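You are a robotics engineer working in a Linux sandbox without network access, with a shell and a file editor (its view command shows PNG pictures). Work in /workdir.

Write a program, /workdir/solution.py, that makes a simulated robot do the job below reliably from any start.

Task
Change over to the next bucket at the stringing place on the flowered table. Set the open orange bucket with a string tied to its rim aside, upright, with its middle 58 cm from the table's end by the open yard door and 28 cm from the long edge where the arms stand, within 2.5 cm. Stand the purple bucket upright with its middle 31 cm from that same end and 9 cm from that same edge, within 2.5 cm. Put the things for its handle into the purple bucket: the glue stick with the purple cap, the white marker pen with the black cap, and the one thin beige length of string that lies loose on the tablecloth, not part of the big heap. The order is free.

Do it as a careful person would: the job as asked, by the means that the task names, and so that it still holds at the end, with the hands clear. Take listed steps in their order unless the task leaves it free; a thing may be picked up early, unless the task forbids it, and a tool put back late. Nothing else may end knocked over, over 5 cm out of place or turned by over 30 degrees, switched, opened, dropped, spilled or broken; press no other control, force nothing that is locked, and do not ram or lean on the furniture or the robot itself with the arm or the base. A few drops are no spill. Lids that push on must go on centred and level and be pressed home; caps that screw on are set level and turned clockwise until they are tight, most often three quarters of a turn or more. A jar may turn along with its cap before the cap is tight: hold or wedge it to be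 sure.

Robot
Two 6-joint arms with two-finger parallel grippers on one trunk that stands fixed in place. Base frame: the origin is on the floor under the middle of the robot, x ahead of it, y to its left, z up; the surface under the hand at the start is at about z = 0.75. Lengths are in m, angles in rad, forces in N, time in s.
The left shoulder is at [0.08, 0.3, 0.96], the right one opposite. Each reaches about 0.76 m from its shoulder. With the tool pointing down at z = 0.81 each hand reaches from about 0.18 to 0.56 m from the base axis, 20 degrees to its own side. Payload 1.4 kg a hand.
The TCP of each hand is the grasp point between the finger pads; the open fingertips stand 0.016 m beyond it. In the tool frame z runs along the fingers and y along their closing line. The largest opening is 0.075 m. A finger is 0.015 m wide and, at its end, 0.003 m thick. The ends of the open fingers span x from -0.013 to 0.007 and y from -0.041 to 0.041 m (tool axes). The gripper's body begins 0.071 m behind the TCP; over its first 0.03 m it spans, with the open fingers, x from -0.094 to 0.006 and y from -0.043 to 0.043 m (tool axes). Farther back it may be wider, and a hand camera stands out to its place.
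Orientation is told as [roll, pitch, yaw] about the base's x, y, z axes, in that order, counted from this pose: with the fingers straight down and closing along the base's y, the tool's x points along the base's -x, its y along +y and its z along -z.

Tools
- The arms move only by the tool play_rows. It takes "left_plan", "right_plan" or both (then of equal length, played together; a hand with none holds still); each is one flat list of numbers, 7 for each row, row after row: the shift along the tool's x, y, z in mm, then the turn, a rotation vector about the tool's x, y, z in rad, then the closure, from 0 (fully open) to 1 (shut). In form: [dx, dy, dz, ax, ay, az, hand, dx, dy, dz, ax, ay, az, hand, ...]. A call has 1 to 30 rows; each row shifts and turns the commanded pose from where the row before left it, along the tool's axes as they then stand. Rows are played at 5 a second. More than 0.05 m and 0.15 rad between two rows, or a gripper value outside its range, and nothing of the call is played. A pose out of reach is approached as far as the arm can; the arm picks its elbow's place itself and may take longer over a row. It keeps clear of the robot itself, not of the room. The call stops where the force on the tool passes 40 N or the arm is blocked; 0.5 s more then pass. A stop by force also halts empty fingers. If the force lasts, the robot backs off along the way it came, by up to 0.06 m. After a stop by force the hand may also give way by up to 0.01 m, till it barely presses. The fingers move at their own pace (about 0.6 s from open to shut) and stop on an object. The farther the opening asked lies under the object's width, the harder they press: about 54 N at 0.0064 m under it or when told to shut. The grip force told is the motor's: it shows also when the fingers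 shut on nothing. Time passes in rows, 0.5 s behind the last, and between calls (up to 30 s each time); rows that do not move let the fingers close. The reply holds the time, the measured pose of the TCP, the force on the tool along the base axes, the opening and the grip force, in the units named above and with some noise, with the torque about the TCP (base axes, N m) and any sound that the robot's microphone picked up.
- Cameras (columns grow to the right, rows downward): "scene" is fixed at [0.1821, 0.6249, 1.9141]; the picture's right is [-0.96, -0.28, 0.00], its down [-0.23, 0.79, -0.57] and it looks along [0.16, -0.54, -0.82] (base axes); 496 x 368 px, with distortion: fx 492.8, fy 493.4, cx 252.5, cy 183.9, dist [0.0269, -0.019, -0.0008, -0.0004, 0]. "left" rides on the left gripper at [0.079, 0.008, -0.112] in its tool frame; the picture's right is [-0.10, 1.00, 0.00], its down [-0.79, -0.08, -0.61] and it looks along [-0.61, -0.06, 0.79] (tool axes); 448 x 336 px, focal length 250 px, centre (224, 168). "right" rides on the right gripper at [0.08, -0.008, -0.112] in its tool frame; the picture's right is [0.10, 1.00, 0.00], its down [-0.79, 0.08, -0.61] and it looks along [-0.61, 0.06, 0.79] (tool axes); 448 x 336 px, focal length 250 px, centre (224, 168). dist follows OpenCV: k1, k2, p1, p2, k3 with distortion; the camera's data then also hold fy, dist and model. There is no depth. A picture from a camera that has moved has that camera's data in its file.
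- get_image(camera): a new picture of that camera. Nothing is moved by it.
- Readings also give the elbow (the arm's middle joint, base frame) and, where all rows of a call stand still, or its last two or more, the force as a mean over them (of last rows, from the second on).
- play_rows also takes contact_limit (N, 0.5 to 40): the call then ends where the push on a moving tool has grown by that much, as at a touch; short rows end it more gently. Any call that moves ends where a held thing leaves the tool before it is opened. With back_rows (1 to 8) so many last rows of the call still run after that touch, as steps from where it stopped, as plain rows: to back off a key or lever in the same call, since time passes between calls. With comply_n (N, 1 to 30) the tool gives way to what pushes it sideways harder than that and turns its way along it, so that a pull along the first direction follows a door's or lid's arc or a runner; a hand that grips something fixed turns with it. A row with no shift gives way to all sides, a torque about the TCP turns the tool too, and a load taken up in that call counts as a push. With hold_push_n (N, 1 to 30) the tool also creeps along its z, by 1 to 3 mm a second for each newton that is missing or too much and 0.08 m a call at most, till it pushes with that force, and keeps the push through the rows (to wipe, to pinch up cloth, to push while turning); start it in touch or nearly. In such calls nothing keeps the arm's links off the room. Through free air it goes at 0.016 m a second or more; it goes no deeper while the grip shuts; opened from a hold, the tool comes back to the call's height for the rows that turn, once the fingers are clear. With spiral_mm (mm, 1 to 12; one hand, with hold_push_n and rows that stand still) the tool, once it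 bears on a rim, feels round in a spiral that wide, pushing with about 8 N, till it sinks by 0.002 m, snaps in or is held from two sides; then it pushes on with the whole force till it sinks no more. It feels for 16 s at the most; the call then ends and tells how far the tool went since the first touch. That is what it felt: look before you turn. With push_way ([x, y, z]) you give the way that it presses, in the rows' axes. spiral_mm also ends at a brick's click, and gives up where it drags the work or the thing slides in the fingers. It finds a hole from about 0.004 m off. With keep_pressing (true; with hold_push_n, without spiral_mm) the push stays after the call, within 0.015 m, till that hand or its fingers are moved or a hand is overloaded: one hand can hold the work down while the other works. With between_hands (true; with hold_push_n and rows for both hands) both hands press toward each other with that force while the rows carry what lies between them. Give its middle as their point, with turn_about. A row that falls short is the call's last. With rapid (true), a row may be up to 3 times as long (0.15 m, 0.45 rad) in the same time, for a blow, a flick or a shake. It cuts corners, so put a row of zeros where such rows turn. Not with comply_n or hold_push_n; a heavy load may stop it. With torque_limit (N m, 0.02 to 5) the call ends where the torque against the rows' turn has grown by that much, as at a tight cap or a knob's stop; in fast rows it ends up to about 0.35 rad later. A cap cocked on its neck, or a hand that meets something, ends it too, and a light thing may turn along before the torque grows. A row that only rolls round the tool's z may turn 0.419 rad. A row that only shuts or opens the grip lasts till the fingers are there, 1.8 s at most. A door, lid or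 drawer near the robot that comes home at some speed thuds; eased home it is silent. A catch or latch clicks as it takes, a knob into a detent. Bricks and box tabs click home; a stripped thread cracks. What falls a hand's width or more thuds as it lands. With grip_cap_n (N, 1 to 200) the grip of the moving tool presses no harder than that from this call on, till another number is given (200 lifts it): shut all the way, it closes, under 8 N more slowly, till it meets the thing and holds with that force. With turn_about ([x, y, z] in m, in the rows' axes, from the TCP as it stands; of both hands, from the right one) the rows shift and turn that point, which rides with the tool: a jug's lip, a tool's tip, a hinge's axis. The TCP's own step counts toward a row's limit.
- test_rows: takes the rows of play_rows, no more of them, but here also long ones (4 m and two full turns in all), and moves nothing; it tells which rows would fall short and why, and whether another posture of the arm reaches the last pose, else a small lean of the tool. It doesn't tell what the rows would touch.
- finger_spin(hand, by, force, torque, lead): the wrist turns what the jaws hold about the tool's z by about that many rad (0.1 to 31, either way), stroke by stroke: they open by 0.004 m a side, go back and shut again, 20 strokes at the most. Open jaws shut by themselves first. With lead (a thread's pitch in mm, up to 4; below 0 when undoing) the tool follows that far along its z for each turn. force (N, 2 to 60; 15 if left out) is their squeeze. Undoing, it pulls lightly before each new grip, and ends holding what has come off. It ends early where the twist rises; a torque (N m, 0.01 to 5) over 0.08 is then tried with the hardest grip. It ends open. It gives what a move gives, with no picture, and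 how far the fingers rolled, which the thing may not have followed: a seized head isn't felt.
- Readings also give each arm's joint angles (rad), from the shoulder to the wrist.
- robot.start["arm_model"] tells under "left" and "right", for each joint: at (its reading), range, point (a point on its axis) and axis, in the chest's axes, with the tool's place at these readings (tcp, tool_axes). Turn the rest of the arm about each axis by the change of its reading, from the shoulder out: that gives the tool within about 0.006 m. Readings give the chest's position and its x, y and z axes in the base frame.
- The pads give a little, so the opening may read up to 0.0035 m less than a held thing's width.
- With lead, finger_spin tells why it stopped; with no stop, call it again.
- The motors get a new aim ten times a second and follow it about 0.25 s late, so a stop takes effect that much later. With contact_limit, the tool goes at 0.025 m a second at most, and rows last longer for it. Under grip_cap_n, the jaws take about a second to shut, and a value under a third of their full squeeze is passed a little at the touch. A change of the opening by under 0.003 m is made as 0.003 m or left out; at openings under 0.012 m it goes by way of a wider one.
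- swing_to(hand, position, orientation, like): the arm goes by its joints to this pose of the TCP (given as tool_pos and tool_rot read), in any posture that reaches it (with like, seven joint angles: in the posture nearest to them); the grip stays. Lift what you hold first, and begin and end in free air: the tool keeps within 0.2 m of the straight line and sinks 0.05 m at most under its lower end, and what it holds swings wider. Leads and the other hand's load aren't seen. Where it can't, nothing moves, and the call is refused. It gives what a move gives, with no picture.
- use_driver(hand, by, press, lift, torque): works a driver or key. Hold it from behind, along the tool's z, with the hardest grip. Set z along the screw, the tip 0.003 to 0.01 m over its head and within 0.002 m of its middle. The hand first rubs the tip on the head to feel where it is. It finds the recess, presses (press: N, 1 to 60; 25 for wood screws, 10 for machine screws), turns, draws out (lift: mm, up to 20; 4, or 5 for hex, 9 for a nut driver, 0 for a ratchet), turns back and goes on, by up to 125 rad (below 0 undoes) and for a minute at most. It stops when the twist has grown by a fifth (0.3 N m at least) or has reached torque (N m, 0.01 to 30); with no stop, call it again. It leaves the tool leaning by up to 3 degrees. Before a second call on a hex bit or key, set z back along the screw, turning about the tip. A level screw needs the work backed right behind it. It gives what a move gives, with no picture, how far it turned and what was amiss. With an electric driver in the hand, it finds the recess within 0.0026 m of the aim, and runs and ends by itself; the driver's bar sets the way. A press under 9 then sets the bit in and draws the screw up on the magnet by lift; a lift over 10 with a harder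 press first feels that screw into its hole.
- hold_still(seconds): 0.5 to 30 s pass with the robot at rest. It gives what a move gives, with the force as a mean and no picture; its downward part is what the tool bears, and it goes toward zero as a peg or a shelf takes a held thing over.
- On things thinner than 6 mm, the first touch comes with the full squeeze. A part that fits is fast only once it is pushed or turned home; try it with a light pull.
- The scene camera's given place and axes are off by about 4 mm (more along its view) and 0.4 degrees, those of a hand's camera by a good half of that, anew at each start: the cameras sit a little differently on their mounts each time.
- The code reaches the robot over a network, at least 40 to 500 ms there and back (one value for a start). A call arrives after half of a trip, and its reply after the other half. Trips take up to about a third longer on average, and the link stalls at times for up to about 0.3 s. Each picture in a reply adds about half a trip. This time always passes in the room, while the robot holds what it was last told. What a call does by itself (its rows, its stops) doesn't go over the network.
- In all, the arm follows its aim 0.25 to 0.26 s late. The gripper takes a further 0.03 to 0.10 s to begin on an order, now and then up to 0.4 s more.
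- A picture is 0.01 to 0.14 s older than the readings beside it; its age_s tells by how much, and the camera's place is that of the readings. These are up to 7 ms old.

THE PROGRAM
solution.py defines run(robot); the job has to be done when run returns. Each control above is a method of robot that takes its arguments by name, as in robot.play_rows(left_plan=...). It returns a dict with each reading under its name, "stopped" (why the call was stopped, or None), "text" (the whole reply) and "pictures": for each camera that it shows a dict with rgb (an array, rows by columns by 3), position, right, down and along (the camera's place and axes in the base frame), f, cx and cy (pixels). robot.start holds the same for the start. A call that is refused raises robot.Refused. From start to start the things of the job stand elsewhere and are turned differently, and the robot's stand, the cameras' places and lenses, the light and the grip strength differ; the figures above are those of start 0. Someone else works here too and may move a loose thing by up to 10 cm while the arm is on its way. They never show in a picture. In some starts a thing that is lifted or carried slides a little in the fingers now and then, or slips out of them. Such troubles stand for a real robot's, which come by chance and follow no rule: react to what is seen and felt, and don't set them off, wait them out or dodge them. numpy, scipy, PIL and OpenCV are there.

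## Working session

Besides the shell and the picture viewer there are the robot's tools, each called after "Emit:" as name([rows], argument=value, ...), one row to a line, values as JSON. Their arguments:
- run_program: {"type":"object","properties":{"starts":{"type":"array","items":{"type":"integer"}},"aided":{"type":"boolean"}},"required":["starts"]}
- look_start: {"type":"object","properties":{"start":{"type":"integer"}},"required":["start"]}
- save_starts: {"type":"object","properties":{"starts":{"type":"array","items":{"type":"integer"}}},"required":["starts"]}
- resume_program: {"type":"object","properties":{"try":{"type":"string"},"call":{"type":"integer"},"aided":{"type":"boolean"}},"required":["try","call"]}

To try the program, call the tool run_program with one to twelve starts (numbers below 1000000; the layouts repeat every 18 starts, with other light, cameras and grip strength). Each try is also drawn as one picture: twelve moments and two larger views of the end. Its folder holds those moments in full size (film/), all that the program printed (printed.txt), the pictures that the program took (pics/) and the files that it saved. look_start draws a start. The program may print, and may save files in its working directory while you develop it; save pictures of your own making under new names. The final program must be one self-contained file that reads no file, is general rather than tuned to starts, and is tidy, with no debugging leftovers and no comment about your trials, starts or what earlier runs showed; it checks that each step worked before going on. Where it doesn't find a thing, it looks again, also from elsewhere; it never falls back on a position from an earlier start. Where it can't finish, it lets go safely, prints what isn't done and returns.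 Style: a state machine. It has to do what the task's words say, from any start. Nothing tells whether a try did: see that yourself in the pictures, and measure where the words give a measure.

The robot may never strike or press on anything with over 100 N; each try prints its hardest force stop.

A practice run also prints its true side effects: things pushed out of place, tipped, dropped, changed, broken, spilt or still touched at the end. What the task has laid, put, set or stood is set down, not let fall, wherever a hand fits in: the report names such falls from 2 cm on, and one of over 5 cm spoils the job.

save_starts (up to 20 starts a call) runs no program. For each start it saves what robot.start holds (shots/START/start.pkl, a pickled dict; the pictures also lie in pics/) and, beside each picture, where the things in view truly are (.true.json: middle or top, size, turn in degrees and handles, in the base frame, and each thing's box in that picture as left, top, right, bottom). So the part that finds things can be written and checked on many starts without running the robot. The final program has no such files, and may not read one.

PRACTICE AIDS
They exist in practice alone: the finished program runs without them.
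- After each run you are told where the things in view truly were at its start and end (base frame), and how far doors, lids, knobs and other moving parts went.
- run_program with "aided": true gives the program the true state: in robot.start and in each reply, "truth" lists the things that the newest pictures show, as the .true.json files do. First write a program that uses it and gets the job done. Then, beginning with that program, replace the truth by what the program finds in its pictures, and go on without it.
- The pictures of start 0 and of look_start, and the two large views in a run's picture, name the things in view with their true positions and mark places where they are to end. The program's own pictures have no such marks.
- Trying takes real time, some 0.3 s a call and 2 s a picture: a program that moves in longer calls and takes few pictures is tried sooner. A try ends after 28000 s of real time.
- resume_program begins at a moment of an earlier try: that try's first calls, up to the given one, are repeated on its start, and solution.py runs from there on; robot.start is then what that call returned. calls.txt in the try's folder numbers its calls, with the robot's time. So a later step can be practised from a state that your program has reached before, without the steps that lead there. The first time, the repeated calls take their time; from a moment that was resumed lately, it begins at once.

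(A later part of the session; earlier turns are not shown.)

```bash
cd /workdir && cat dev/p4_arm.py
```

```text
# ------------------------------------------------------------------------------------- robot

class Link:
    """The calls to the robot, and its newest readings."""

    def __init__(self, robot):
        self.robot = robot
        self.readings = robot.start
        pictures = robot.start['pictures']
        self.warmths = {camera: warmth_of(data['rgb']) for camera, data in pictures.items()}
        self.casts = dict.fromkeys(pictures, (0.0, 0.0, 4.9))

    def play(self, **arguments):
        """Plays rows; tells why they were stopped, or None."""
        try:
            self.readings = self.robot.play_rows(**arguments)
        except self.robot.Refused as refusal:
            raise Setback(f'a move was refused: {refusal}') from refusal
        return self.readings['stopped']

    def picture(self, camera, reply=None):
        reply = reply or self.robot.get_image(camera=camera)
        picture = Picture(reply['pictures'][camera], self.warmths[camera], self.casts[camera],
                          camera == 'scene')
        self.casts[camera] = picture.cast
        return picture


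class Calibration:
    """How an arm's true pose differs from the read one: six joint offsets and a shift."""

    FIRST_DOUBT = np.array([0.007, 0.012, 0.025, 0.045, 0.045, 0.045, 0.02, 0.02, 0.02])
    DRIFT = np.repeat((0.002, 0.0007), (6, 3))
    UNEXPLAINED = np.repeat((0.001, 0.004), 3)

    def __init__(self, base):
        self.base = base
        self.offsets = np.zeros(9)
        self.doubt = np.diag(self.FIRST_DOUBT**2)
        self.done = False

    def true(self, read, change=0.0):
        offsets = self.offsets + change
        joints = inverse_kinematics(self.base, read) + offsets[:6]
        return forward_kinematics(self.base + offsets[6:], joints)[0]

    def joints(self, true):
        return inverse_kinematics(self.base + self.offsets[6:], true) - self.offsets[:6]

    def read(self, true):
        return forward_kinematics(self.base, self.joints(true))[0]

    def update(self, read, locate):
        """The true pose; a Kalman step learns from it if locate(guess, doubt) finds it."""
        guess = self.true(read)
        slopes = np.column_stack([difference(guess, self.true(read, change)) / 1e-4
                                  for change in 1e-4 * np.eye(9)])
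        self.doubt += np.diag(self.DRIFT**2)
        before = slopes @ self.doubt @ slopes.T + np.diag(self.UNEXPLAINED**2)
        found = locate(guess, before)
        if found is None:
            return guess
        nudge, after = found
        gain = self.doubt @ slopes.T @ np.linalg.inv(before)
        self.offsets += gain @ nudge
        self.doubt -= gain @ (before - after) @ gain.T
        self.done = True
        return nudged(guess, nudge)


class Arm:
    """One arm. Its methods take and give true poses; aim is the commanded pose, as it is read."""

    def __init__(self, link, side):
        self.link, self.side = link, side
        start = link.robot.start
        column, shoulder = start['arm_model'][side]['point'][:2]
        self.base = np.add(start['chest position'], (column[0], column[1], shoulder[2]))
        self.aim = self.read_pose
        self.closure = self.friction = 0.0
        self.load = NO_SPHERES
        self.calibration = Calibration(self.base)
        picture = link.picture(side, start)
        self.mount = Mount(np.linalg.inv(self.aim) @ picture.camera)
        self.mount.learn(picture, self.gap)
        course = np.sign(column[1]) * np.radians(50)
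        self.rest = make_pose(at_height(self.base + 0.27 * heading(course), TABLE_Z + 0.25),
                              attitude(course, 0.25))

    @property
    def read_pose(self):
        readings = self.link.readings
        axes = Rotation.from_euler('xyz', readings[f'{self.side}_tool_rot']).as_matrix()
        return make_pose(readings[f'{self.side}_tool_pos'], axes @ FINGERS_DOWN)

    @property
    def pose(self):
        return self.calibration.true(self.read_pose)

    @property
    def gap(self):
        return self.link.readings[f'{self.side}_finger_gap']

    @property
    def push(self):
        return self.link.readings[f'{self.side}_force'][2]

    def look(self, cloth):
        """A picture of the hand's camera, with the pose that the cloth's pattern tells."""
        picture = self.link.picture(self.side)
        read = picture.camera @ np.linalg.inv(self.mount.given)
        if self.gap > 0.95 * FULL_GAP:
            self.mount.learn(picture, self.gap)
        self.mount.mask_hand(picture, self.gap)
        mount = self.mount.pose
        picture.camera = self.calibration.update(
            read, lambda guess, doubt: cloth.locate(picture, guess, doubt, mount)) @ mount
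        return picture

    def slack(self, poses):
        """For each pose, how far the tightest joint is from its limit; negative if out of reach."""
        joints = self.calibration.joints(poses)
        return np.minimum(joints - JOINT_LOW, JOINT_HIGH - joints).min(-1)

    def spheres(self, poses, gap, load=NO_SPHERES):
        """The space that the forearm, the hand and its load take at each pose."""
        links = forward_kinematics(self.base, inverse_kinematics(self.base, poses))[1]
        return np.concatenate([carried(poses, np.r_[hand_spheres(gap), load]), links], -2)

    def effort(self, poses, gap, obstacles, load=NO_SPHERES, ample=0.03):
        """What each pose costs for want of clearance or reach; infinite where it can't be taken."""
        slack = self.slack(poses)
        reached = slack > 0.0
        room = clearance(self.spheres(poses[reached], gap, load), obstacles)
        costs = np.where(reached, ramp(slack, 0.25, 0.0)**2, np.inf)
        costs[reached] += np.where(room > 0.1 * ample, 4 * ramp(room, ample, 0.0)**2, np.inf)
        return costs

    def detour(self, poses):
        """A small cost for how far the poses are from the present one."""
        here = self.pose
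        return norm(place_of(poses) - place_of(here)) + 0.1 * norm(
            axes_of(poses)[..., 0] - axes_of(here)[:, 0])

    def raised(self, pose, z):
        """The pose at least this high, with the fingers tipped outward as far as that needs."""
        position = at_height(place_of(pose), max(z, place_of(pose)[2]))
        across = heading(bearing(position - self.base) + np.pi / 2)
        poses = make_pose(position, turn(-np.outer(degrees(0, 60, 4), across)) @ axes_of(pose))
        return poses[(self.slack(poses) > 0.0).argmax()]

    def play(self, aims):
        """Commands these poses in turn; tells why the arm stopped early, or None."""
        aims = steps_along([self.aim, *aims], 0.045, 0.14)
        for first in range(0, len(aims), 30):
            poses = np.array([self.aim, *aims[first:first + 30]])
            steps = np.linalg.inv(poses[:-1]) @ poses[1:]
            rows = np.column_stack([1000 * place_of(steps), turn_vector(axes_of(steps)),
                                    np.full(len(steps), self.closure)])
            stopped = self.link.play(**{f'{self.side}_plan': rows.ravel().tolist()})
            self.aim = poses[-1]
            if stopped:
                self.aim = self.read_pose
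                return stopped
        return None

    def follow(self, poses, pace=0.02):
        """Goes through these poses in straight lines."""
        stopped = self.play(steps_along([self.aim, *self.calibration.read(np.array(poses))], pace))
        if stopped:
            raise Setback(f'the {self.side} arm was stopped: {stopped}')

    def shift(self, by, pace=0.015):
        """Shifts the commanded pose; tells why the arm stopped early, or None."""
        return self.play(steps_along([self.aim, shifted(self.aim, by)], pace))

    def settle(self, pose, tolerance=0.002):
        """Makes up for what the soft joints fall short of the pose."""
        for _ in range(3):
            miss = difference(self.pose, pose)
            if norm(miss[:3]) < tolerance and norm(miss[3:]) < 0.02:
                return
            if norm(miss[:3]) > 0.035 or self.play([nudged(self.aim, miss)]):
                raise Setback(f'the {self.side} arm does not get to its pose')

    def feel_down(self, z, beyond):
        """Lowers the tool till it bears on something, at about this height; tells how far above.

        Friction blurs the force readings, so a touch is also told by the tool not following.
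        """
        height, stalls, pushes = place_of(self.pose)[2] - z, 0, []
        while height > -beyond and stalls < (1 if height < 0.005 else 2):
            step = np.clip(height - 0.008, 0.004, 0.012)
            stopped = self.shift(-step * UP, 0.007)
            before, height = height, place_of(self.pose)[2] - z
            stalls = stalls + 1 if before - height < 0.35 * step else 0
            pushes.append(self.push)
            self.friction = np.median(pushes[:3])
            if stopped or self.push > self.friction + 5.0:
                break
        return height

    def press(self, force):
        """After feel_down: presses on till the tool bears with about this force."""
        for _ in range(6):
            if self.push > self.friction + force or self.shift(-0.0015 * UP):
                return

    def set_gap(self, gap):
        closure = float(np.clip(1.0 - gap / FULL_GAP, 0.0, 1.0))
        if closure != self.closure:
            self.closure = closure
            self.play([self.aim] * 3)

    def joint_line(self, poses, pace):
        """Steps of a way on which the joints turn evenly, with a pause at each of the poses."""
        corners = inverse_kinematics(self.base, np.array(poses))
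        steps = [corners[:1]]
        for start, end in zip(corners, corners[1:]):
            way = forward_kinematics(self.base, np.linspace(start, end, 11))[0]
            length = max(norm(np.diff(place_of(way), axis=0)).max(),
                         0.02 * norm(np.diff(axes_of(way), axis=0)).max() / 0.075)
            if length > 1e-4:
                steps.append(np.linspace(start, end, int(10 * length / pace) + 2))
        return forward_kinematics(self.base, np.concatenate(steps))[0]

    def catch_up(self):
        """In free air: takes the aim anew from the readings if it is off them, and tells so."""
        miss = difference(self.aim, self.read_pose)
        astray = norm(miss[:3]) > 0.012 or norm(miss[3:]) > 0.1
        if astray:
            self.aim = self.read_pose
        return astray

    def travel(self, pose, obstacles, pace=0.035):
        """Goes to the pose by the lowest way that keeps clear of the obstacles."""
        def shortfall(corners):
            spheres = self.spheres(self.joint_line(corners, 0.012), self.gap, self.load)
            room = np.minimum(clearances(spheres, obstacles),
                              spheres[..., 2] - spheres[..., 3] - TABLE_Z)
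            gain = 0.002 * np.arange(len(room))[:, None]
            needed = np.minimum(0.025, np.minimum(room[0] + gain, room[-1] + gain[::-1]))
            return (np.maximum(needed - room - 0.003, 0.0).max(-1)**2).sum() + 1e-7 * len(room)

        self.catch_up()
        start = self.pose
        ways = [[start, pose]] + [[start, self.raised(start, z), self.raised(pose, z), pose]
                                  for z in TABLE_Z + np.arange(0.12, 0.38, 0.035)]
        way = min(ways, key=shortfall)
        self.follow(self.joint_line(way, pace)[1:], 0.045)
        if self.catch_up():
            self.follow([pose])


# ---------------------------------------------------------------------------------- planning

Plan = namedtuple('Plan', 'cost arm poses')
NO_PLAN = Plan(np.inf, None, None)


def cheapest(arms, poses, cost_for):
    """The arm and the entry of poses with the least cost."""
    best = NO_PLAN
    for arm in arms:
        costs = cost_for(arm)
        if costs.size and costs.min() < best.cost:
            best = Plan(costs.min(), arm, poses[costs.argmin()])
    return best


def column_above(poses, heights):
    """For each pose, itself raised by each of the heights."""
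    return shifted(poses[..., None, :, :], np.outer(heights, UP))


def plan_view(arms, room, target, earlier, height):
    """A pose at least this high that shows the target ahead of the fingertips, from a new side."""
    yaw, pitch, distance = combinations(degrees(0, 345, 15), degrees(-15, 45, 10),
                                        (0.27, 0.3, 0.33, 0.36, 0.39, 0.45))
    axes = attitude(yaw, pitch)
    sight = axes @ (-np.sin(0.33), 0.0, np.cos(0.33))
    eyes = target - distance[:, None] * sight
    poses = make_pose(eyes - axes @ place_of(arms[0].mount.given), axes)
    beam = spheres_at(np.linspace(target + 0.1 * (eyes - target), eyes, 10, axis=1), 0.0)
    costs = (6 * ramp(clearance(beam, room.cones()), 0.05, 0.0)**2 + 4 * np.abs(distance - 0.29)
             + 3 * (1 + sight[:, 2]))
    costs[place_of(poses)[:, 2] < height] = np.inf
    for eye in earlier:
        costs += 3 * ramp(norm(eyes - eye), 0.15, 0.0)
    return cheapest(arms, poses, lambda arm: costs + arm.detour(poses) + arm.effort(
        poses, FULL_GAP, room.obstacles(), arm.load, ample=0.06))


def slimmed(load):
    """A held thing may come nearer to the bucket's wall than the hand."""
    return load - (0.0, 0.0, 0.0, 0.004)


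def release_costs(arms, room, stick, grip):
    """How well each arm could put the stick, held so, into the purple bucket at its place."""
    bucket, load = room.purple.moved_to(np.array([1.0, 0.0, TABLE_Z])), stick.load(grip)
    poses, costs = stick.releases(load, bucket.centre, [0.0])
    spare = clearance(carried(poses, np.r_[hand_spheres(0.03), slimmed(load)]), [bucket])
    inside = apart(carried(poses, load), bucket.centre).max(-1) < BUCKET_RIM
    costs += 4 * ramp(spare, 0.015, 0.0)**2 + 20 * ((spare < 0.002) | ~inside)
    order = costs.argsort()
    pitches_and_sides = poses[order][:, (0, 1), (2, 3)].round(3)
    best_of_each = order[np.unique(pitches_and_sides, return_index=True, axis=0)[1]]
    place = room.table.point(PURPLE_PLACE)
    obstacles = room.stacks + room.contents(place, room.glue, room.marker)
    places = make_pose(place, turn(np.outer(degrees(0, 345, 15), UP)))
    column = column_above(places[:, None] @ shifted(poses[best_of_each], -bucket.centre),
                          (0.0, 0.07))
    efforts = [arm.effort(column, 0.03, obstacles, slimmed(load), 0.015).max(-1) for arm in arms]
    return np.minimum((costs[best_of_each] + efforts).min((1, 2)), 30.0)


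def plan_grip(arms, room, item, obstacles, inertia=0.5):
    """The best grip from above; for a lying stick, with an eye to how it can then be let go."""
    poses, costs = item.grips()
    for failed in item.failed_grips:
        costs = costs + 2 * (ramp(apart(place_of(poses), place_of(failed)), 0.03, 0.005)
                             * ramp(norm(axes_of(poses) - axes_of(failed)).max(-1), 0.6, 0.0))
    costs = np.tile(costs, (len(arms), 1))
    if isinstance(item, Stick) and not item.upright:
        company = room.glue in room.stowed or room.marker in room.stowed
        if company not in item.release_costs:
            item.release_costs[company] = [release_costs(arms, room, item, pose) for pose in poses]
        costs += np.transpose(item.release_costs[company])
    column = column_above(poses, (0.0, 0.04, 0.08) if item.upright else (0.0, 0.04, 0.08, 0.12))
    return cheapest(arms, poses, lambda arm: costs[arms.index(arm)] + inertia * arm.detour(poses)
                    + arm.effort(column, item.gap, obstacles).max(-1))


def plan_release(arm, item, room):
    """The poses from above the purple bucket down to where the held item is let go."""
    bucket, solid = room.purple, isinstance(item, Stick)
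    course = bearing(bucket.centre - arm.base)
    poses, costs = item.releases(arm.load, bucket.centre, course + degrees(-105, 105, 15))
    load, gap = (slimmed(arm.load), arm.gap + 0.014) if solid else (NO_SPHERES, 0.015)
    held = carried(poses, arm.load)
    feet = at_height(lower_end(held), FLOOR_Z)
    for snag in room.snags:
        costs += 3 * ramp(apart(feet, bucket.centre + snag), 0.04, 0.015)
    if solid:
        costs[apart(held, bucket.centre).max(-1) > BUCKET_RIM] = np.inf
        for string in room.contents(bucket.centre, room.string):
            costs += ramp(string.distance(feet), 0.016, 0.006)
    obstacles = room.obstacles() + room.contents(bucket.centre, room.glue, room.marker)
    detours, best = 2 * arm.detour(poses), None
    for batch in np.array_split((costs + detours).argsort(), 30):
        to_beat = np.inf if best is None else costs[best] + detours[best]
        for height, weight in ((0.0, 1.0), (0.035, 0.3), (0.07, 0.3)):
            left = batch[costs[batch] + detours[batch] < to_beat]
            raised = shifted(poses[left], height * UP)
            costs[left] += weight * arm.effort(raised, gap, obstacles, load, ample=0.015)
        rivals = batch if best is None else np.r_[best, batch]
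        best = rivals[(costs + detours)[rivals].argmin()]
    release, held = poses[best], held[best]
    middle = held[:, :3].mean(0) if solid else place_of(release)
    above = shifted(release, at_height(bucket.centre - middle, 0.0))
    above = arm.raised(above, place_of(release)[2] + RIM_Z + 0.03 - lowest(held))
    return Plan(costs[best], arm, np.array([above, shifted(release, 0.07 * UP), release]))


def plan_put_back(arm, room, item, pickup):
    """The pose at which the item was picked up, shifted as far as needed to a free spot."""
    shifts = np.column_stack(combinations(*[np.linspace(-0.2, 0.2, 21)] * 2, [0.0]))
    poses = shifted(pickup, shifts)
    effort = arm.effort(column_above(poses, (0.0, 0.06)), item.gap, room.obstacles(item), arm.load)
    costs = (10 * norm(shifts) + np.minimum(effort.max(-1), 50.0)
             + 100 * ramp(room.table.inset(place_of(poses)), 0.05, 0.0))
    return poses[costs.argmin()]


def plan_way(room, bucket, keep_free):
    """Centres along a clear way for the bucket to its place, or to the free spot nearest to it."""
    grid = Grid(room.table.corner[:2] - (0.05, 0.95), room.table.corner[:2] + (0.55, 0.05), 0.01)
    points, goal = grid.all_points(), room.table.point(bucket.place)
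    things = room.obstacles(bucket, *room.items) + room.loose_items()
    spheres = np.concatenate([thing.spheres() for thing in things])
    body = Cone(np.zeros(3), BUCKET_FOOT, BUCKET_RIM, BUCKET_HEIGHT)

    def room_from(spheres, centres, lift=0.0):
        offsets = spheres[:, :3] - at_height(centres, lift)[..., None, :]
        return (body.distance(offsets) - spheres[:, 3]).min(-1, initial=np.inf)

    lifted, standing = room_from(spheres, points, 0.03), room_from(spheres, points)
    inset, start = room.table.inset(points), grid.cell(bucket.centre)
    costs = 1 + 8 * ramp(lifted, 0.035, 0.0)**2 + 2 * ramp(standing, 0.005, -0.02)
    costs += 8 * ramp(inset, 0.08, 0.05)
    costs[(lifted < min(0.002, lifted[start])) | (inset < min(0.05, inset[start]))] = np.inf
    graph, cells = grid_graph(costs)
    first = norm(cells - start).argmin()
    lengths, previous = dijkstra(graph, False, first, return_predecessors=True)
    spots = grid.points(cells)
    free = ((standing[tuple(cells.T)] > 0.018) & (room_from(keep_free, spots) > 0.022)
            & (room.table.inset(spots) > 0.08) & np.isfinite(lengths))
    last = apart(spots, goal).argmin()
    if not (apart(spots[last], goal) < 0.01 and np.isfinite(lengths[last])
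            and room_from(spheres, goal) > 0.004 and room_from(keep_free, goal) > 0.022):
        if not free.any():
            return None
        last = np.where(free, apart(spots, goal) + 0.001 * lengths, np.inf).argmin()
        goal = spots[last]
    way = resampled(np.r_[[bucket.centre], spots[traced(previous, last)[1:-1]], [goal]], 0.015)
    way[1:-1] = (way[:-2] + way[1:-1] + way[2:]) / 3
    return way


def plan_carry(arms, room, bucket, way):
    """Poses that hold the standing bucket at each centre of the way, or as far as an arm gets."""
    offset, twist, side, pitch = combinations(degrees(-105, 105, 15), degrees(-40, 40, 40), (-1, 1),
                                              degrees(-40, 40, 20))
    costs = 0.6 * np.abs(offset) + 0.6 * np.abs(twist) + 2 * np.abs(pitch)
    obstacles = room.obstacles(bucket) + [bucket.moved_to(bucket.centre)]
    for count in (len(way), (2 * len(way)) // 3, len(way) // 3):
        plans = [NO_PLAN]
        for arm in arms if count > 1 else ():
            inward = (bearing(way[:count] - arm.base) + offset[:, None]
                      + np.outer(twist, np.linspace(0.0, 1.0, count)))
            poses = np.stack([bucket.grips(centre, angles, side, pitch)
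                              for centre, angles in zip(way, inward.T)], 1)
            ends = column_above(poses[:, (0, -1)], (0.0, 0.06))
            lifted = shifted(poses[:, ::3], bucket.LIFT * UP)
            effort = np.max([
                arm.effort(ends[:, 0], bucket.gap, obstacles, ample=0.02).max(-1),
                arm.effort(ends[:, 1], bucket.gap, obstacles[:-1], ample=0.02).max(-1),
                arm.effort(lifted, 0.0, obstacles[:-1]).max(-1)], 0)
            total = costs + effort + arm.detour(poses[:, 0])
            plans.append(Plan(total.min(), arm, poses[total.argmin()]))
        best = min(plans, key=lambda plan: plan.cost)
        if best.arm:
            return best
    return NO_PLAN
```

```bash
cd /workdir && cat tmp/cs2.py; cat tmp/show.sh; cat dev/hooks.py; sed -n 1,5p runs/054_start752/calls.txt | cut -c1-400; wc -l runs/054_start752/calls.txt; ls runs/054_start752/pics | tr '\n' ' ' | cut -c1-3000
```

```text
exec(open('tmp/corner.py').read().split("if __name__")[0])
import re
for f in sorted(glob.glob(f'runs/{sys.argv[1]}_*/log.pkl')):
    L=pickle.load(open(f,'rb')); P,O=truth_of(L); t=Table(); t.corner,t.yaw=L['corner'],L['yaw']; D=open(f[:-7]+'dbg.txt').read()
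    m=re.search(r'corner.*\n +O(\[.*?\]) P(\[.*?\])',D); o,p=(np.array(eval(x))/1000 for x in m.groups()); off=((p-P)+(o-O))/2
    eo=t.point(ORANGE_PLACE)-(P+(-.01,-.19,0)); ep=t.point(PURPLE_PLACE)-(P+(-.2,.08,0))
    s=D.split('corner')[0]
    print(f.split('/')[1],'map',mm(off[:2]),'goal err',mm((eo-off)[:2]),mm((ep-off)[:2]),'yaw',round(np.degrees(t.yaw),1),'news',['X' if 'NOREG' in x else x.split(', ')[-1].strip(')') for x in s.split('\n') if x.startswith('   at')],re.search(r'stacks (.*) heap',D)[1])
#!/bin/sh
# show.sh RUN PATTERN N width [skip]  -- truths are printed only when changed
python - "$@" <<'P'
import sys,re
a=sys.argv[1:]; L=open(f'/workdir/runs/{a[0]}/dbg.txt').read().replace('tNone','').replace(', ',',').replace(',750]',']').split('\n')
last={}; out=[]
for l in L:
    if 'pic ' in l:
        def f(m):
            k,v=m.group(1),m.group(2); same=last.get(k)==v; last[k]=v; return '' if same else m.group(0)
        l=re.sub(r' ([OPSGM])(\[[-\d,]+\](?:t\d+)?)',f,l)
    l=re.sub(r" err \[.*?\] \[.*?\]",'',l).replace("('new',",'(').replace('   sees ','=').replace('.0,',',').replace('.0]',']')
    l=re.sub(r' cpu [\d.]+','',l); l=re.sub(r' +',' ',l)
    if l.startswith(' at ') and out: out[-1]+=l
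    elif not l.startswith('CHOOSE'): out.append(l)
idx=[i for i,l in enumerate(out) if re.search(a[1],l)]; i=idx[int(a[4]) if len(a)>4 else 0]
for l in out[i:i+int(a[2])]: print(l[:int(a[3]) if len(a)>3 else 200])
P


# ---- development hooks
import pickle as _pk, time as _tm, builtins as _bi, traceback as _tb
_dbg = open('dbg.txt', 'w'); _log = []; _J = {}
def dbg(*a): _bi.print(*a, file=_dbg, flush=True)
def print(*a): _bi.print(*a); dbg('  !!', *a)
def mm(v): return '-' if v is None else np.round(np.asarray(v) * 1000).astype(int).tolist()
def dg(v): return np.round(np.degrees(v), 1).tolist()
def att_of(P):
    R = axes_of(P); return dg(Rotation.from_matrix(R @ FINGERS_DOWN).as_euler('xyz')[::-1] * (1, -1, 1))
_NAMES = {'paper bucket with a string': 'O', 'paper bucket': 'P', 'glue stick': 'G', 'marker pen': 'M', 'stray string': 'S'}
def _picture(self, camera, reply=None, _f=Link.picture):
    fresh = reply is None
    reply = reply or self.robot.get_image(camera=camera)
    p = _f(self, camera, reply)
    if fresh:
        _log.append(dict(cam=camera, pic=reply['pictures'][camera], state={k: v for k, v in self.readings.items() if k not in ('pictures', 'text', 'truth')}, truth=reply.get('truth'), tag=_J.get('state'), obj=p))
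        dbg('  pic', len(_log) - 1, camera, ' '.join(f"{_NAMES[t['name']]}{mm(t['centre'])}t{t.get('tilt')}" for t in reply.get('truth') or [] if t['name'] in _NAMES and t.get('tilt') != 180).replace(', ', ','))
    return p
Link.picture = _picture
def _play(self, _f=Link.play, **a):
    _J['calls'] = _J.get('calls', 0) + 1; r = _f(self, **a)
    if r: dbg('  stop:', r.split('; the commanded')[0].replace('the force on the tool changed by as much as was asked', 'touch'), a.get('contact_limit'))
    return r
Link.play = _play
def _look(self, cloth, _f=Arm.look):
    o = self.calibration.offsets.copy(); g = self.pose; p = _f(self, cloth); e = difference(self.read_pose, self.pose); n = difference(g, self.pose)
    dbg('   at', mm(place_of(self.pose)), att_of(self.pose), 'err', mm(e[:3]), dg(e[3:]), 'NOREG' if (o == self.calibration.offsets).all() else ('new', mm(n[:3]), dg(norm(n[3:]))))
    return p
Arm.look = _look
def _feel(self, z, beyond, _f=Arm.feel_down):
    T = [(mm(place_of(self.pose)[2] - z), self.link.readings[self.side + '_force'][2])]
    def sh(*a, **k):
        r = Arm.shift(self, *a, **k); T.append((mm(place_of(self.pose)[2] - z), self.link.readings[self.side + '_force'][2])); return r
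    self.shift = sh
    try: r = _f(self, z, beyond)
    finally: del self.shift
    dbg('   feel', mm(r), 'at', mm(place_of(self.pose)), ' '.join(f'{a}/{b}' for a, b in T)); return r
Arm.feel_down = _feel
def _fb(self, picture, _f=Room.find_buckets):
    r = _f(self, picture); _dbg.write('   sees ' + ''.join(b.name[0] for b in r) + '|'); return r
Room.find_buckets = _fb
def _summary(j):
    r = j.room
    return ' '.join(f'{n}{mm(t.centre)}' for n, t in zip('OPSMG', r.buckets + r.items)).replace(', ', ',')
for _s in State:
    if _s is State.DONE: continue
    def _wrap(self, _f=getattr(Job, _s.name.lower()), _n=_s.name):
        _J['state'] = _n; t = _tm.process_time()
        dbg(_n, getattr(self.thing, 'name', ''), 't', self.link.readings['clock'])
        try: return _f(self)
        finally:
            if _n == 'SURVEY': dbg('   corner', mm(self.room.table.corner), dg(self.room.table.yaw), 'stacks', [mm(s.centre) for s in self.room.stacks], 'heap', len(self.room.heap.balls))
            if _n in ('SURVEY', 'SET_BUCKET_DOWN', 'FIND_ITEM', 'REACH_ITEM', 'INSPECT', 'RECOVER', 'REACH_BUCKET'): dbg('   ', _summary(self), 'cpu', round(_tm.process_time() - t, 1))
            if _n in ('REACH_BUCKET', 'REACH_ITEM', 'CARRY_ITEM') and self.plan.arm:
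                P = self.plan.poses.reshape(-1, 4, 4)
                dbg('   plan', round(self.plan.cost, 2), self.plan.arm.side, *[(mm(place_of(p)), att_of(p)) for p in (P[(0, -1), :] if len(P) > 1 else P)])
            if _n.startswith(('GRIP', 'CARRY')): dbg('   gap', self.arm.gap)
    setattr(Job, _s.name.lower(), _wrap)
def _aplay(self, aims, _f=Arm.play):
    r = _f(self, aims); d = difference(self.aim, self.read_pose)
    extra = [l for l in self.link.readings['text'].split('\n') if l.strip() and l.split(':')[0] not in self.link.readings and not l.startswith(('truth', 'left', 'right', 'chest'))]
    extra = [l for l in extra if not __import__('re').fullmatch(r'(played|Played|done|ok).{0,25}', l)]
    if norm(d[:3]) > 0.016 or norm(d[3:]) > 0.08 or extra: dbg('   play', _J.get('calls'), self.side, 'off', mm(d[:3]), dg(norm(d[3:])), 'aim', mm(place_of(self.aim)), att_of(self.aim), '|'.join(extra)[:300])
    return r
Arm.play = _aplay
def _cu(self, _f=Arm.catch_up):
    d = difference(self.aim, self.read_pose); _J.setdefault('cu', []).append((round(1000 * norm(d[:3])), dg(norm(d[3:])))); r = _f(self)
    if r: dbg('   CATCHUP', mm(d[:3]), dg(norm(d[3:])))
    return r
Arm.catch_up = _cu
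def run(robot):
    job = Job(robot)
    try: job.run()
    except Exception: dbg(_tb.format_exc()); _bi.print(_tb.format_exc()[-600:])
    for e in _log:
        p = e.pop('obj'); e['camera'] = p.camera; e['valid'] = np.packbits(p.valid); e['cast'] = p.cast; e['warmth'] = job.link.warmths[e['cam']]
    r = job.room; dbg('cu', max(_J.get('cu')))
    _pk.dump(dict(start=robot.start, log=_log, corner=r.table.corner, yaw=r.table.yaw, stacks=[s.centre for s in r.stacks], heap=r.heap.balls), open('log.pkl', 'wb'))
def _press(self, force, _f=Arm.press):
    a = self.push; _f(self, force); dbg('   press', a, '->', self.push, 'friction', self.friction, mm(place_of(self.pose)))
Arm.press = _press
1 1.5 s play_rows
2 5.3 s play_rows
3 6.8 s play_rows
4 9.5 s play_rows
5 9.6 s get_image
342 runs/054_start752/calls.txt
000_left.json 000_left.png 000_right.json 000_right.png 000_scene.json 000_scene.png 006_scene.json 006_scene.png 010_right.json 010_right.png 014_right.json 014_right.png 018_left.json 018_left.png 021_left.json 021_left.png 024_left.json 024_left.png 030_scene.json 030_scene.png 031_right.json 031_right.png 061_right.json 061_right.png 064_scene.json 064_scene.png 065_right.json 065_right.png 090_right.json 090_right.png 094_left.json 094_left.png 095_scene.json 095_scene.png 100_left.json 100_left.png 117_left.json 117_left.png 119_left.json 119_left.png 135_left.json 135_left.png 140_right.json 140_right.png 141_scene.json 141_scene.png 142_scene.json 142_scene.png 149_left.json 149_left.png 164_scene.json 164_scene.png 166_right.json 166_right.png 167_scene.json 167_scene.png 168_scene.json 168_scene.png 176_left.json 176_left.png 190_scene.json 190_scene.png 192_right.json 192_right.png 193_scene.json 193_scene.png 194_scene.json 194_scene.png 202_left.json 202_left.png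 216_scene.json 216_scene.png 218_right.json 218_right.png 219_scene.json 219_scene.png 220_scene.json 220_scene.png 228_left.json 228_left.png 241_scene.json 241_scene.png 243_right.json 243_right.png 244_scene.json 244_scene.png 245_scene.json 245_scene.png 251_left.json 251_left.png 265_scene.json 265_scene.png 267_right.json 267_right.png 268_scene.json 268_scene.png 269_scene.json 269_scene.png 276_left.json 276_left.png 290_scene.json 290_scene.png 292_right.json 292_right.png 293_scene.json 293_scene.png 294_scene.json 294_scene.png 300_left.json 300_left.png 314_scene.json 314_scene.png 316_right.json 316_right.png 317_scene.json 317_scene.png 318_scene.json 318_scene.png 325_left.json 325_left.png 337_scene.json 337_scene.png 339_right.json 339_right.png 340_scene.json 340_scene.png 343_right.json 343_right.png 357_right.json 357_right.png 378_left.json 378_left.png 380_scene.json 380_scene.png 
```

```bash
cd /workdir && cat dev/p3_things.py
```

```text
# ------------------------------------------------------------------------------------ things

def grid_graph(costs):
    """Links neighbouring cells of finite cost; returns the graph and its cells."""
    cells = np.argwhere(np.isfinite(costs))
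    numbers = np.full(np.add(costs.shape, 4), -1)
    numbers[tuple((cells + 2).T)] = np.arange(len(cells))
    own = costs[tuple(cells.T)]
    starts, ends, weights = [], [], []
    for step in ((0, 1), (1, 0), (1, 1), (1, -1), (1, 2), (1, -2), (2, 1), (2, -1)):
        other = numbers[tuple((cells + 2 + step).T)]
        linked = np.flatnonzero(other >= 0)
        starts.append(linked)
        ends.append(other[linked])
        weights.append(np.hypot(*step) * (own[linked] + own[other[linked]]) / 2)
    links = (np.concatenate(weights), (np.concatenate(starts), np.concatenate(ends)))
    return sparse.csr_matrix(links, shape=(len(cells),) * 2), cells


def traced(previous, last):
    """The nodes of a shortest path, from its source to the given one."""
    path = [last]
    while previous[path[-1]] >= 0:
        path.append(previous[path[-1]])
    return path[::-1]


def resampled(points, spacing):
    lengths = np.r_[0.0, np.cumsum(norm(np.diff(points, axis=0)))]
    stations = np.linspace(0.0, lengths[-1], int(lengths[-1] / spacing + 1.5) + 1)
    return np.column_stack([np.interp(stations, lengths, column) for column in points.T])


def fall_cost(falls):
    return 100 * falls + 2 * ramp(falls, 0.012, 0.022) + 10 * ramp(falls, 0.035, 0.05)


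class Table:
    """The corner between the arms' long edge and the end by the yard door, on their left."""

    def __init__(self):
        self.edges = np.zeros((2,) + WORK_AREA.shape, np.float32)
        self.corner = None
        self.yaw = 0.0

    def add(self, picture, hidden):
        """Collects edges. Only a camera over the table tells: others also see the cloth hang."""
        seen = np.float32(picture.top_view(picture.steep(0.4) & ~hidden, WORK_AREA) > 0.99)
        cloth = picture.top_view(picture.clothness(), WORK_AREA)
        for axis, inward in enumerate((1, -1)):
            def mean(image, first, last):
                weights = np.zeros(51)
                weights[25 + inward * np.arange(first, last + 1)] = 1 / (last - first + 1)
                return ndimage.correlate1d(image, weights, axis, mode='constant')

            step = np.maximum(mean(cloth, 1, 3) - mean(cloth, -3, -1), 0.0)
            over = inward * (picture.eye - WORK_AREA.all_points())[..., axis] > 0.015
            self.edges[axis] += (step * ramp(mean(cloth, -25, -3), 0.2, 0.04)
                                 * (mean(seen, -20, 4) > 0.99) * over)
        self.fit()

    def fit(self):
        marks = [(WORK_AREA.points(np.argwhere(edge > 0.1)), edge[edge > 0.1])
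                 for edge in self.edges]

        def line(axis, yaw):
            """Offset of the best line at this yaw, and the length of edge that supports it."""
            points, weights = marks[axis]
            offsets = points @ heading(yaw + axis * np.pi / 2)
            votes, bins = np.histogram(offsets, 1200, (-1.2, 1.2), weights=weights)
            votes = ndimage.gaussian_filter1d(votes, 1.0)
            near = np.abs(offsets - bins[votes.argmax()] - 0.001) < 0.007
            offset = (offsets * weights)[near].sum() / max(weights[near].sum(), 1e-9)
            return offset, votes.max() * WORK_AREA.pitch

        yaw = max(degrees(-8, 8, 0.2), key=lambda yaw: line(0, yaw)[1] + line(1, yaw)[1])
        (long_edge, long_support), (end, end_support) = line(0, yaw), line(1, yaw)
        if long_support > 0.08 and end_support > 0.05:
            self.yaw = yaw
            self.corner = long_edge * heading(yaw) + end * heading(yaw + np.pi / 2) + TABLE_Z * UP

    def point(self, place):
        return self.corner + place[0] * heading(self.yaw) - place[1] * heading(self.yaw + np.pi / 2)

    def places(self, points):
        offsets = points - self.corner
        return np.stack([offsets @ heading(self.yaw), -offsets @ heading(self.yaw + np.pi / 2)], -1)

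    def inset(self, points):
        """How far the points lie inside the two edges."""
        return self.places(points).min(-1)

    def bears(self, points):
        """Whether the points lie on the part of the table that the arms can reach."""
        return (self.inset(points) > 0.002) & (points[..., 0] < REACH)


class Heap(Lump):
    """The big heap of string: what looks broadly beige from every side."""

    def __init__(self):
        super().__init__(NO_SPHERES)
        self.views = np.zeros(WORK_AREA.shape)
        self.beige = np.zeros(WORK_AREA.shape)

    def distance(self, points):
        """It is soft, so its fringe may be brushed."""
        return super().distance(points) + 0.012

    def add(self, picture, hidden):
        seen = picture.top_view(picture.steep(0.4) & ~hidden, WORK_AREA) > 0.99
        self.views += seen
        self.beige += seen & (picture.top_view(picture.beigeness(), WORK_AREA) > 0.5)

    def fit(self, table):
        area = (self.beige > 0.7 * self.views) & (table.inset(WORK_AREA.all_points()) > 0.0)
        area = cv2.morphologyEx(np.uint8(area), cv2.MORPH_CLOSE, np.ones((5, 5)))
        depth = np.minimum(ndimage.distance_transform_edt(area) * WORK_AREA.pitch, 0.055)
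        balls = []
        while depth.max() > 0.007 and len(balls) < 50:
            cell = np.unravel_index(depth.argmax(), depth.shape)
            balls.append((*WORK_AREA.points(cell), depth[cell]))
            reach = max(depth[cell], 0.015) / WORK_AREA.pitch
            cv2.circle(depth, (int(cell[1]), int(cell[0])), int(reach), 0.0, -1)
        self.balls = np.reshape(balls, (-1, 4))


class Bucket(Cone):
    """An open bucket; it is held by its wall, just under the rim."""

    gap, least_gap = 0.044, 0.0008
    LEAN = np.radians(11)
    LIFT = 0.04

    def __init__(self, name, colour, place):
        super().__init__(None, BUCKET_FOOT, BUCKET_RIM, BUCKET_HEIGHT, hollow=True)
        self.name, self.colour, self.place = name, colour, place
        self.missing = True
        self.attempts = 0

    def inside(self, picture):
        """Masks of what shows through the opening: all of it, the floor, and the floor's edge."""
        def disc(radius, z):
            ring = self.centre + radius * heading(degrees(0, 350, 10))
            return picture.outline(at_height(ring, z))[0] > 0

        opening = disc(BUCKET_RIM - 0.008, RIM_Z) & picture.valid
        floor = opening & disc(BUCKET_FOOT - 0.008, FLOOR_Z)
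        return opening, floor, opening & disc(BUCKET_FOOT + 0.004, FLOOR_Z) & ~floor

    def grips(self, centres, inward, side, pitch):
        """Poses that hold the wall where inward is the angle from it towards the centre."""
        z = RIM_Z - 0.013
        axes = (attitude(inward - side * np.pi / 2, 0.0, side * self.LEAN)
                @ turn(np.multiply.outer(-pitch, (0.0, 1.0, 0.0))))
        pads = at_height(centres - (self.radius_at(z) - 0.002) * heading(inward), z)
        return make_pose(pads + PAD_OFFSET * axes[..., 0], axes)


class Item(Lump):
    """A thing that goes into the purple bucket; centre is None while it isn't seen on the table."""

    def __init__(self):
        super().__init__(None)
        self.centre = self.let_go_at = None
        self.attempts = 0
        self.failed_grips = []


class Stick(Item):
    """A round stick with a coloured cap and a white body; axis points towards the cap."""

    def __init__(self):
        super().__init__()
        neck = self.length / 2 - self.cap_length
        self.parts = ((neck, self.length / 2), (neck - self.body_length, neck))
        self.axis = None
        self.release_costs = {}

    @property
    def upright(self):
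        return self.axis[2] > 0.9

    def spheres(self):
        reach = self.length / 2 - 0.6 * self.radius
        return spheres_at(self.centre + np.outer(np.linspace(-reach, reach, 7), self.axis),
                          self.radius)

    def match(self, picture, maps, usable, centre, axis):
        """For the cap and the body: how much their colour stands out there, and how much shows."""
        side = unit(np.cross(axis, (0.6, 0.0, 0.8)))
        angles = degrees(0, 330, 30)[:, None]
        ring = np.cos(angles) * side + np.sin(angles) * np.cross(axis, side)

        def outline(part, extra):
            ends = np.outer((part[0] - extra, part[1] + extra), axis)[:, None]
            return picture.outline((centre + ends + (self.radius + extra) * ring).reshape(-1, 3))

        shapes = [outline(part, 0.0) for part in self.parts]
        front = int((picture.eye - centre) @ axis < 0)
        contrasts, shares = [], []
        for index, (part, colour, (mask, area)) in enumerate(zip(self.parts, maps, shapes)):
            shown = mask & usable
            shares.append(cv2.countNonZero(shown) / max(area, 1.0))
            inside = shown if index == front else shown & ~shapes[front][0]
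            around = outline(part, 0.005)[0] & usable & ~inside
            contrasts.append(cv2.mean(colour, inside)[0] - cv2.mean(colour, around)[0])
        return np.array(contrasts), np.minimum(shares, 1.0)

    def refine(self, score, centre, axis):
        """Shifts and turns a guess as long as that raises its score."""
        best = score(centre, axis)
        for step in (0.006, 0.003, 0.0015, 0.0007):
            for _ in range(6):
                trials = [(centre + step * way, axis) for way in heading(degrees(0, 300, 60))]
                if axis[2] < 0.9:
                    trials += [(centre, turn(way * step * 12 * UP) @ axis) for way in (-1, 1)]
                scores = [score(*trial) for trial in trials]
                if max(scores) <= best:
                    break
                best, (centre, axis) = max(scores), trials[np.argmax(scores)]
        return centre, axis

    def guesses(self, picture, caps, table):
        """For each spot of the cap's colour on the table, the ways the stick may stand or lie."""
        cap = np.mean(self.parts[0])
        postures = [(self.radius, heading(degrees(0, 350, 10)))]
        if self.stands:
            postures.append((self.length / 2 + cap, [UP]))
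        for height, axes in postures:
            spots = smooth(picture.top_view(caps, WORK_AREA, TABLE_Z + height), 3.0)
            spots *= table.inset(WORK_AREA.all_points()) > -0.01
            for _ in range(4):
                cell = np.unravel_index(spots.argmax(), spots.shape)
                if spots[cell] < 0.3:
                    break
                spot = WORK_AREA.points(cell, TABLE_Z + height)
                yield [(spot - cap * axis, axis) for axis in axes]
                cv2.circle(spots, (int(cell[1]), int(cell[0])), 18, 0.0, -1)

    def find(self, picture, room, partly=False):
        """Looks for the stick on the table; with partly, a part of it will do where it was."""
        usable = np.uint8(picture.steep(0.35) & ~picture.covered_by(room.cones()))
        maps = np.float32(self.colour(picture)), np.float32(picture.whiteness())

        def score(centre, axis):
            contrasts, shares = self.match(picture, maps, usable, centre, axis)
            return (contrasts * ramp(shares, 0.0, 0.3)) @ self.weights + 0.06 * axis[2]

        starts = [max(group, key=lambda guess: score(*guess))
                  for group in self.guesses(picture, maps[0] * usable, room.table)]
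        starts = sorted(starts, key=lambda guess: -score(*guess))[:3]
        if partly:
            starts.append((self.centre, self.axis))
        fits = [self.refine(score, *start) for start in starts]
        for centre, axis in sorted(fits, key=lambda fit: -score(*fit)):
            contrasts, shares = self.match(picture, maps, usable, centre, axis)
            as_before = partly and apart(centre, self.centre) < 0.02 and axis @ self.axis > 0.9
            shown = shares > (0.3 if as_before else 0.55)
            if ((shown.any() if as_before else shown.all()) and room.table.bears(centre)
                    and (contrasts > self.least_contrasts)[shown].all()):
                self.centre, self.axis = centre, axis
                return True
        return False

    def grips(self):
        """Poses that hold the stick, each with how awkward it is."""
        if self.upright:
            yaw, pitch = combinations(degrees(0, 345, 15), degrees(-15, 45, 15))
            positions = self.centre + (self.length / 2 - 0.014) * UP - 0.003 * heading(yaw)
            return make_pose(positions, attitude(yaw, pitch)), np.abs(pitch - 0.2)
        yaw, offset, pitch = combinations(bearing(self.axis) + np.array([0.0, np.pi]),
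                                          np.linspace(-1, 1, 7) * (self.length / 2 - 0.017),
                                          degrees(-25, 35, 10))
        positions = at_height(self.centre + offset[:, None] * heading(yaw), TABLE_Z + TIP_LENGTH)
        return make_pose(positions, attitude(yaw, pitch)), 0.3 * np.abs(pitch)

    def load(self, grip):
        """The held stick in the tool frame."""
        return carried(np.linalg.inv(grip), self.spheres())

    def releases(self, load, centre, yaws):
        """Poses that put the held stick into a bucket, each with a cost for how far it would sink.

        It is stood up near the wall, which leaves room for the next thing, or leant on the wall.
        """
        yaw, pitch, ahead, aside, drop = combinations(
            yaws, degrees(-15, 45, 5), np.linspace(-0.042, 0.042, 15), (-0.03, 0.0, 0.03),
            (0.0, 0.006, 0.012, 0.02, 0.03, 0.045))
        axes = attitude(yaw, pitch)
        half = axes @ (load[-1, :3] - load[0, :3]) / 2
        half *= np.where(half[:, 2:] < 0, -1, 1)
        offset = ahead[:, None] * heading(yaw) + aside[:, None] * heading(yaw + np.pi / 2)
        height = half[:, 2] + self.radius
        positions = at_height(centre + offset, FLOOR_Z + height + drop) - axes @ load[:, :3].mean(0)
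        to_wall = BUCKET_FOOT + 0.003 - ((offset - half) * unit(at_height(half, 0.0))).sum(-1)
        leaning = self.radius + np.sqrt(np.maximum(norm(half)**2 - to_wall**2 / 4, 0.0))
        standing = self.stands & (unit(half)[:, 2] > np.cos(0.06))
        sinking = np.where(standing, 0.0, np.maximum(height - np.maximum(leaning, 0.02), 0.0))
        costs = np.where(drop > 0, 4 + fall_cost(drop + sinking), 0.6 * fall_cost(sinking))
        if self.stands:
            costs += 4 * ramp(apart(offset, half), 0.042, 0.0)
        else:
            costs += 3 * (aside != 0)
        return make_pose(positions, axes), costs


class Glue(Stick):
    """The glue stick; its printed body shows poorly, so it is told mainly by its cap."""

    name, stands = 'glue stick', True
    length, radius, cap_length, body_length = 0.097, 0.0122, 0.042, 0.055
    gap, least_gap = 0.05, 0.015
    least_contrasts, weights = (0.55, -1.0), (1.0, 0.25)
    colour = staticmethod(Picture.purpleness)

    def pixels(self, picture, bucket):
        """The pixels of the cap in the bucket, if they make a fair piece of it."""
        area = (picture.purpleness() > 0.6) & bucket.inside(picture)[0]
        area = cv2.morphologyEx(np.uint8(area), cv2.MORPH_OPEN, np.ones((5, 5)))
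        return np.argwhere(area) if area.sum() > 100 else ()


class Marker(Stick):
    """The marker pen."""

    name, stands = 'marker pen', False
    length, radius, cap_length, body_length = 0.135, 0.009, 0.049, 0.079
    gap, least_gap = 0.037, 0.011
    least_contrasts, weights = (0.38, 0.45), (1.0, 1.0)
    colour = staticmethod(Picture.blackness)

    def pixels(self, picture, bucket):
        """The pixels of the cap's edge in the bucket, if there are enough of them."""
        opening, _, dark_edge = bucket.inside(picture)
        opening = ndimage.binary_erosion(opening, np.ones((11, 11)))
        area = picture.black_beside_white() & opening & ~dark_edge
        return np.argwhere(area) if area.sum() > 45 else ()


class String(Item):
    """The loose string, as points a centimetre apart."""

    name, upright = 'loose string', False
    gap, least_gap = 0.032, -np.inf
    SPACING = 0.01

    def __init__(self):
        super().__init__()
        self.points = None

    def spheres(self):
        return spheres_at(self.points, 0.002)

    def lines(self, picture, room):
        """The beige lines on the table, apart from the heap and what hangs from the orange rim."""
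        hanging = Cone(room.orange.centre, BUCKET_RIM + 0.01, BUCKET_RIM + 0.01, BUCKET_HEIGHT)
        usable = picture.steep(0.5) & ~picture.covered_by(room.cones() + [hanging])
        threads = cv2.dilate(np.uint8(picture.threads() & usable), np.ones((2, 2)))
        threads = picture.top_view(threads, WORK_AREA, TABLE_Z + 0.001) > 0.3
        found = WORK_AREA.all_points()[threads]
        threads[threads] = room.table.bears(found) & (room.heap.distance(found) > 0.04)
        labels = ndimage.label(cv2.dilate(np.uint8(threads), np.ones((4, 4))), np.ones((3, 3)))[0]
        lines = [self.middle_line(labels == label, threads)
                 for label in np.flatnonzero(np.bincount(labels.ravel()) > 80)[1:]]
        return [line for line in lines if room.table.inset(line).max() > 0.012]

    def lies_along(self, points, picture, room):
        return any((cdist(points, line).min(1) < 0.008).sum() >= 4
                   for line in self.lines(picture, room))

    def stayed_behind(self, picture, room, hand):
        """Whether it lies as before where it is too far from the hand to be hanging."""
        return self.lies_along(self.points[apart(self.points, hand) > 0.045], picture, room)

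    def find(self, picture, room, partly=False):
        """Looks for the string on the table; with partly, a part of it will do where it was.

        It may lie in a tangle once it has been handled, so later attempts take shorter lines.
        """
        if partly and self.lies_along(self.points, picture, room):
            return True
        line = max(self.lines(picture, room), key=len, default=())
        if len(line) < np.clip(21 - 5 * self.attempts, 7, 16):
            return False
        self.points, self.centre = line, line[len(line) // 2]
        return True

    def middle_line(self, area, threads):
        """The longest way through the area, keeping to the threads."""
        graph, cells = grid_graph(np.where(area, 2.0 - smooth(threads, 1.0), np.inf))
        first = dijkstra(graph, False, 0).argmax()
        lengths, previous = dijkstra(graph, False, first, return_predecessors=True)
        path = cells[traced(previous, lengths.argmax())]
        path = ndimage.uniform_filter1d(path.astype(float), 5, axis=0, mode='nearest')
        return resampled(WORK_AREA.points(path), self.SPACING)

    def pixels(self, picture, bucket):
        """Its pixels in the bucket, if they make a fair length. In the shade it is only dark."""
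        opening, floor, _ = bucket.inside(picture)
        beige, dark = picture.threads() & opening, picture.dark_lines(floor)
        return np.argwhere(beige | dark) if beige.sum() > 60 or dark.sum() > 100 else ()

    def grips(self):
        """Poses that pinch the string: best at its middle, across it, with the fingertips flat."""
        count = len(self.points)
        index, twist, flip, pitch = combinations(np.arange(2, count - 2), degrees(-40, 40, 20),
                                                 (0.0, np.pi), degrees(-20, 20, 10))
        yaw = bearing(self.points[index + 2] - self.points[index - 2]) + twist + flip
        poses = make_pose(at_height(self.points[index], TABLE_Z + TIP_LENGTH), attitude(yaw, pitch))
        tipped = np.abs(pitch + 0.1)
        return poses, (0.25 * np.abs(index - (count - 1) / 2) + 2 * twist**2 + tipped
                       + 3 * (tipped > 0.15))

    def load(self, grip):
        """The space that the string takes as it hangs from the fingers, in the tool frame."""
        index = apart(self.points, place_of(grip)).argmin()
        leg = STRING_LENGTH - self.SPACING * min(index, len(self.points) - 1 - index)
        depths = TIP_LENGTH + np.linspace(0.02, leg - 0.02, 5)
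        return spheres_at(np.outer(depths, (0.0, 0.0, 1.0)), 0.02)

    def releases(self, load, centre, yaws):
        """Poses that lay the string into a bucket, each with a cost for how far it would fall."""
        yaw, pitch, ahead, height = combinations(yaws, degrees(-10, 30, 10),
                                                 np.linspace(-0.05, 0.02, 8),
                                                 np.linspace(0.04, 0.13, 10))
        positions = at_height(centre + ahead[:, None] * heading(yaw), FLOOR_Z + height)
        return make_pose(positions, attitude(yaw, pitch)), fall_cost((height - 0.04) / 2)


class Room:
    """What is known of the table and the things on it.

    stowed holds the spheres of each item in the purple bucket, and snags the places in it where
    an item met something on its way down; both count from the bucket's centre.
    """

    def __init__(self):
        self.cloth, self.table, self.heap = ClothMap(), Table(), Heap()
        self.orange = Bucket('orange bucket', Picture.orangeness, ORANGE_PLACE)
        self.purple = Bucket('purple bucket', Picture.purpleness, PURPLE_PLACE)
        self.string, self.marker, self.glue = String(), Marker(), Glue()
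        self.buckets = (self.orange, self.purple)
        self.items = (self.string, self.marker, self.glue)
        self.stacks = []
        self.stowed, self.snags = {}, []

    def cones(self):
        return [bucket for bucket in self.buckets if bucket.centre is not None] + self.stacks

    def obstacles(self, *but):
        sticks = [item for item in self.loose_items() if item is not self.string]
        return [thing for thing in self.cones() + sticks + [self.heap] if thing not in but]

    def loose_items(self):
        """The items that are known to be on the table."""
        return [item for item in self.items if item.centre is not None and item not in self.stowed]

    def miss(self, bucket):
        return apart(bucket.centre, self.table.point(bucket.place))

    def contents(self, centre, *items):
        """What is in the purple bucket of these items, if it stands at this centre."""
        return [Lump(self.stowed[item] + (*centre, 0.0)) for item in items if item in self.stowed]

    def find_in_bucket(self, item, picture, released=NO_SPHERES):
        """Notes the item as stowed if it shows in the purple bucket; released tells its place."""
        pixels = item.pixels(picture, self.purple)
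        if len(pixels):
            seen = picture.hit(picture.rays(pixels[::len(pixels) // 30, ::-1]), FLOOR_Z)
            sunk = spheres_at(at_height(released, FLOOR_Z + 0.02), released[:, 3])
            spheres = np.r_[released, sunk] if len(released) else spheres_at(seen, 0.002)
            self.stowed[item] = spheres - (*self.purple.centre, 0.0)
        return len(pixels) > 0

    def name_bucket(self, picture, centre, clarity):
        """Which bucket has its rim here, and how doubtfully.

        Where no colour shows, it is told by where it was, or as the only one that is missing. Far
        from where it was, only a clear circle counts.
        """
        sight = unit(at_height(centre, RIM_Z) - picture.eye)
        if self.table.corner is not None and self.table.inset(centre) < 0.02 or any(
                apart(picture.hit(sight, TABLE_Z + stack.height), stack.centre) < 0.04
                for stack in self.stacks):
            return None, np.inf
        shares = [bucket.moved_to(centre).wall_share(picture, bucket.colour(picture))
                  for bucket in self.buckets]
        distances = [np.inf if bucket.centre is None else apart(bucket.centre, centre)
                     for bucket in self.buckets]
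        nearest, clear = self.buckets[np.argmin(distances)], clarity > 0.68
        missing = [bucket for bucket in self.buckets if bucket.missing]
        if min(distances) < 0.03:
            return nearest, 0
        if max(shares) > 0.06 + 2 * min(shares):
            bucket, distance = self.buckets[np.argmax(shares)], distances[np.argmax(shares)]
            plain = (clear and sight[2] < -0.6) or (bucket is self.purple and max(shares) > 0.3)
            if distance < 0.13 or (clear and picture.is_overview) or (plain and bucket.missing):
                return bucket, 1
        elif min(distances) < 0.115:
            return nearest, 2
        elif len(missing) == 1 and clear and sight[2] < -0.75:
            return missing[0], 2
        return None, np.inf

    def find_buckets(self, picture):
        """Notes the open buckets that the picture shows, and tells which."""
        self.find_stacks(picture)
        named = [(*self.name_bucket(picture, centre, clarity), centre)
                 for centre, clarity in picture.circles(BUCKET_RIM, RIM_Z)]
        seen = []
        for bucket, _, centre in sorted(named, key=lambda entry: entry[1]):
            if bucket is not None and bucket not in seen:
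                bucket.centre, bucket.missing = centre, False
                seen.append(bucket)
        return seen

    def find_stacks(self, picture):
        """Notes the stacks of upturned buckets: white on top, then a green band, then orange."""
        for centre, _ in picture.circles(BUCKET_FOOT, TABLE_Z + STACK_HEIGHT):
            stack = Cone(centre, BUCKET_RIM + 0.005, BUCKET_FOOT, STACK_HEIGHT)
            if (all(apart(centre, known.centre) > 0.12 for known in self.stacks)
                    and stack.wall_share(picture, picture.greenness(), 0.166, 0.182) > 0.05
                    and stack.wall_share(picture, picture.orangeness()) > 0.05):
                self.stacks.append(stack)

    def study(self, picture):
        """Takes in all that stands on the table, its cloth and its edges."""
        self.find_buckets(picture)
        hidden = picture.covered_by(self.cones())
        for layer in (self.cloth, self.table, self.heap):
            layer.add(picture, hidden)
```

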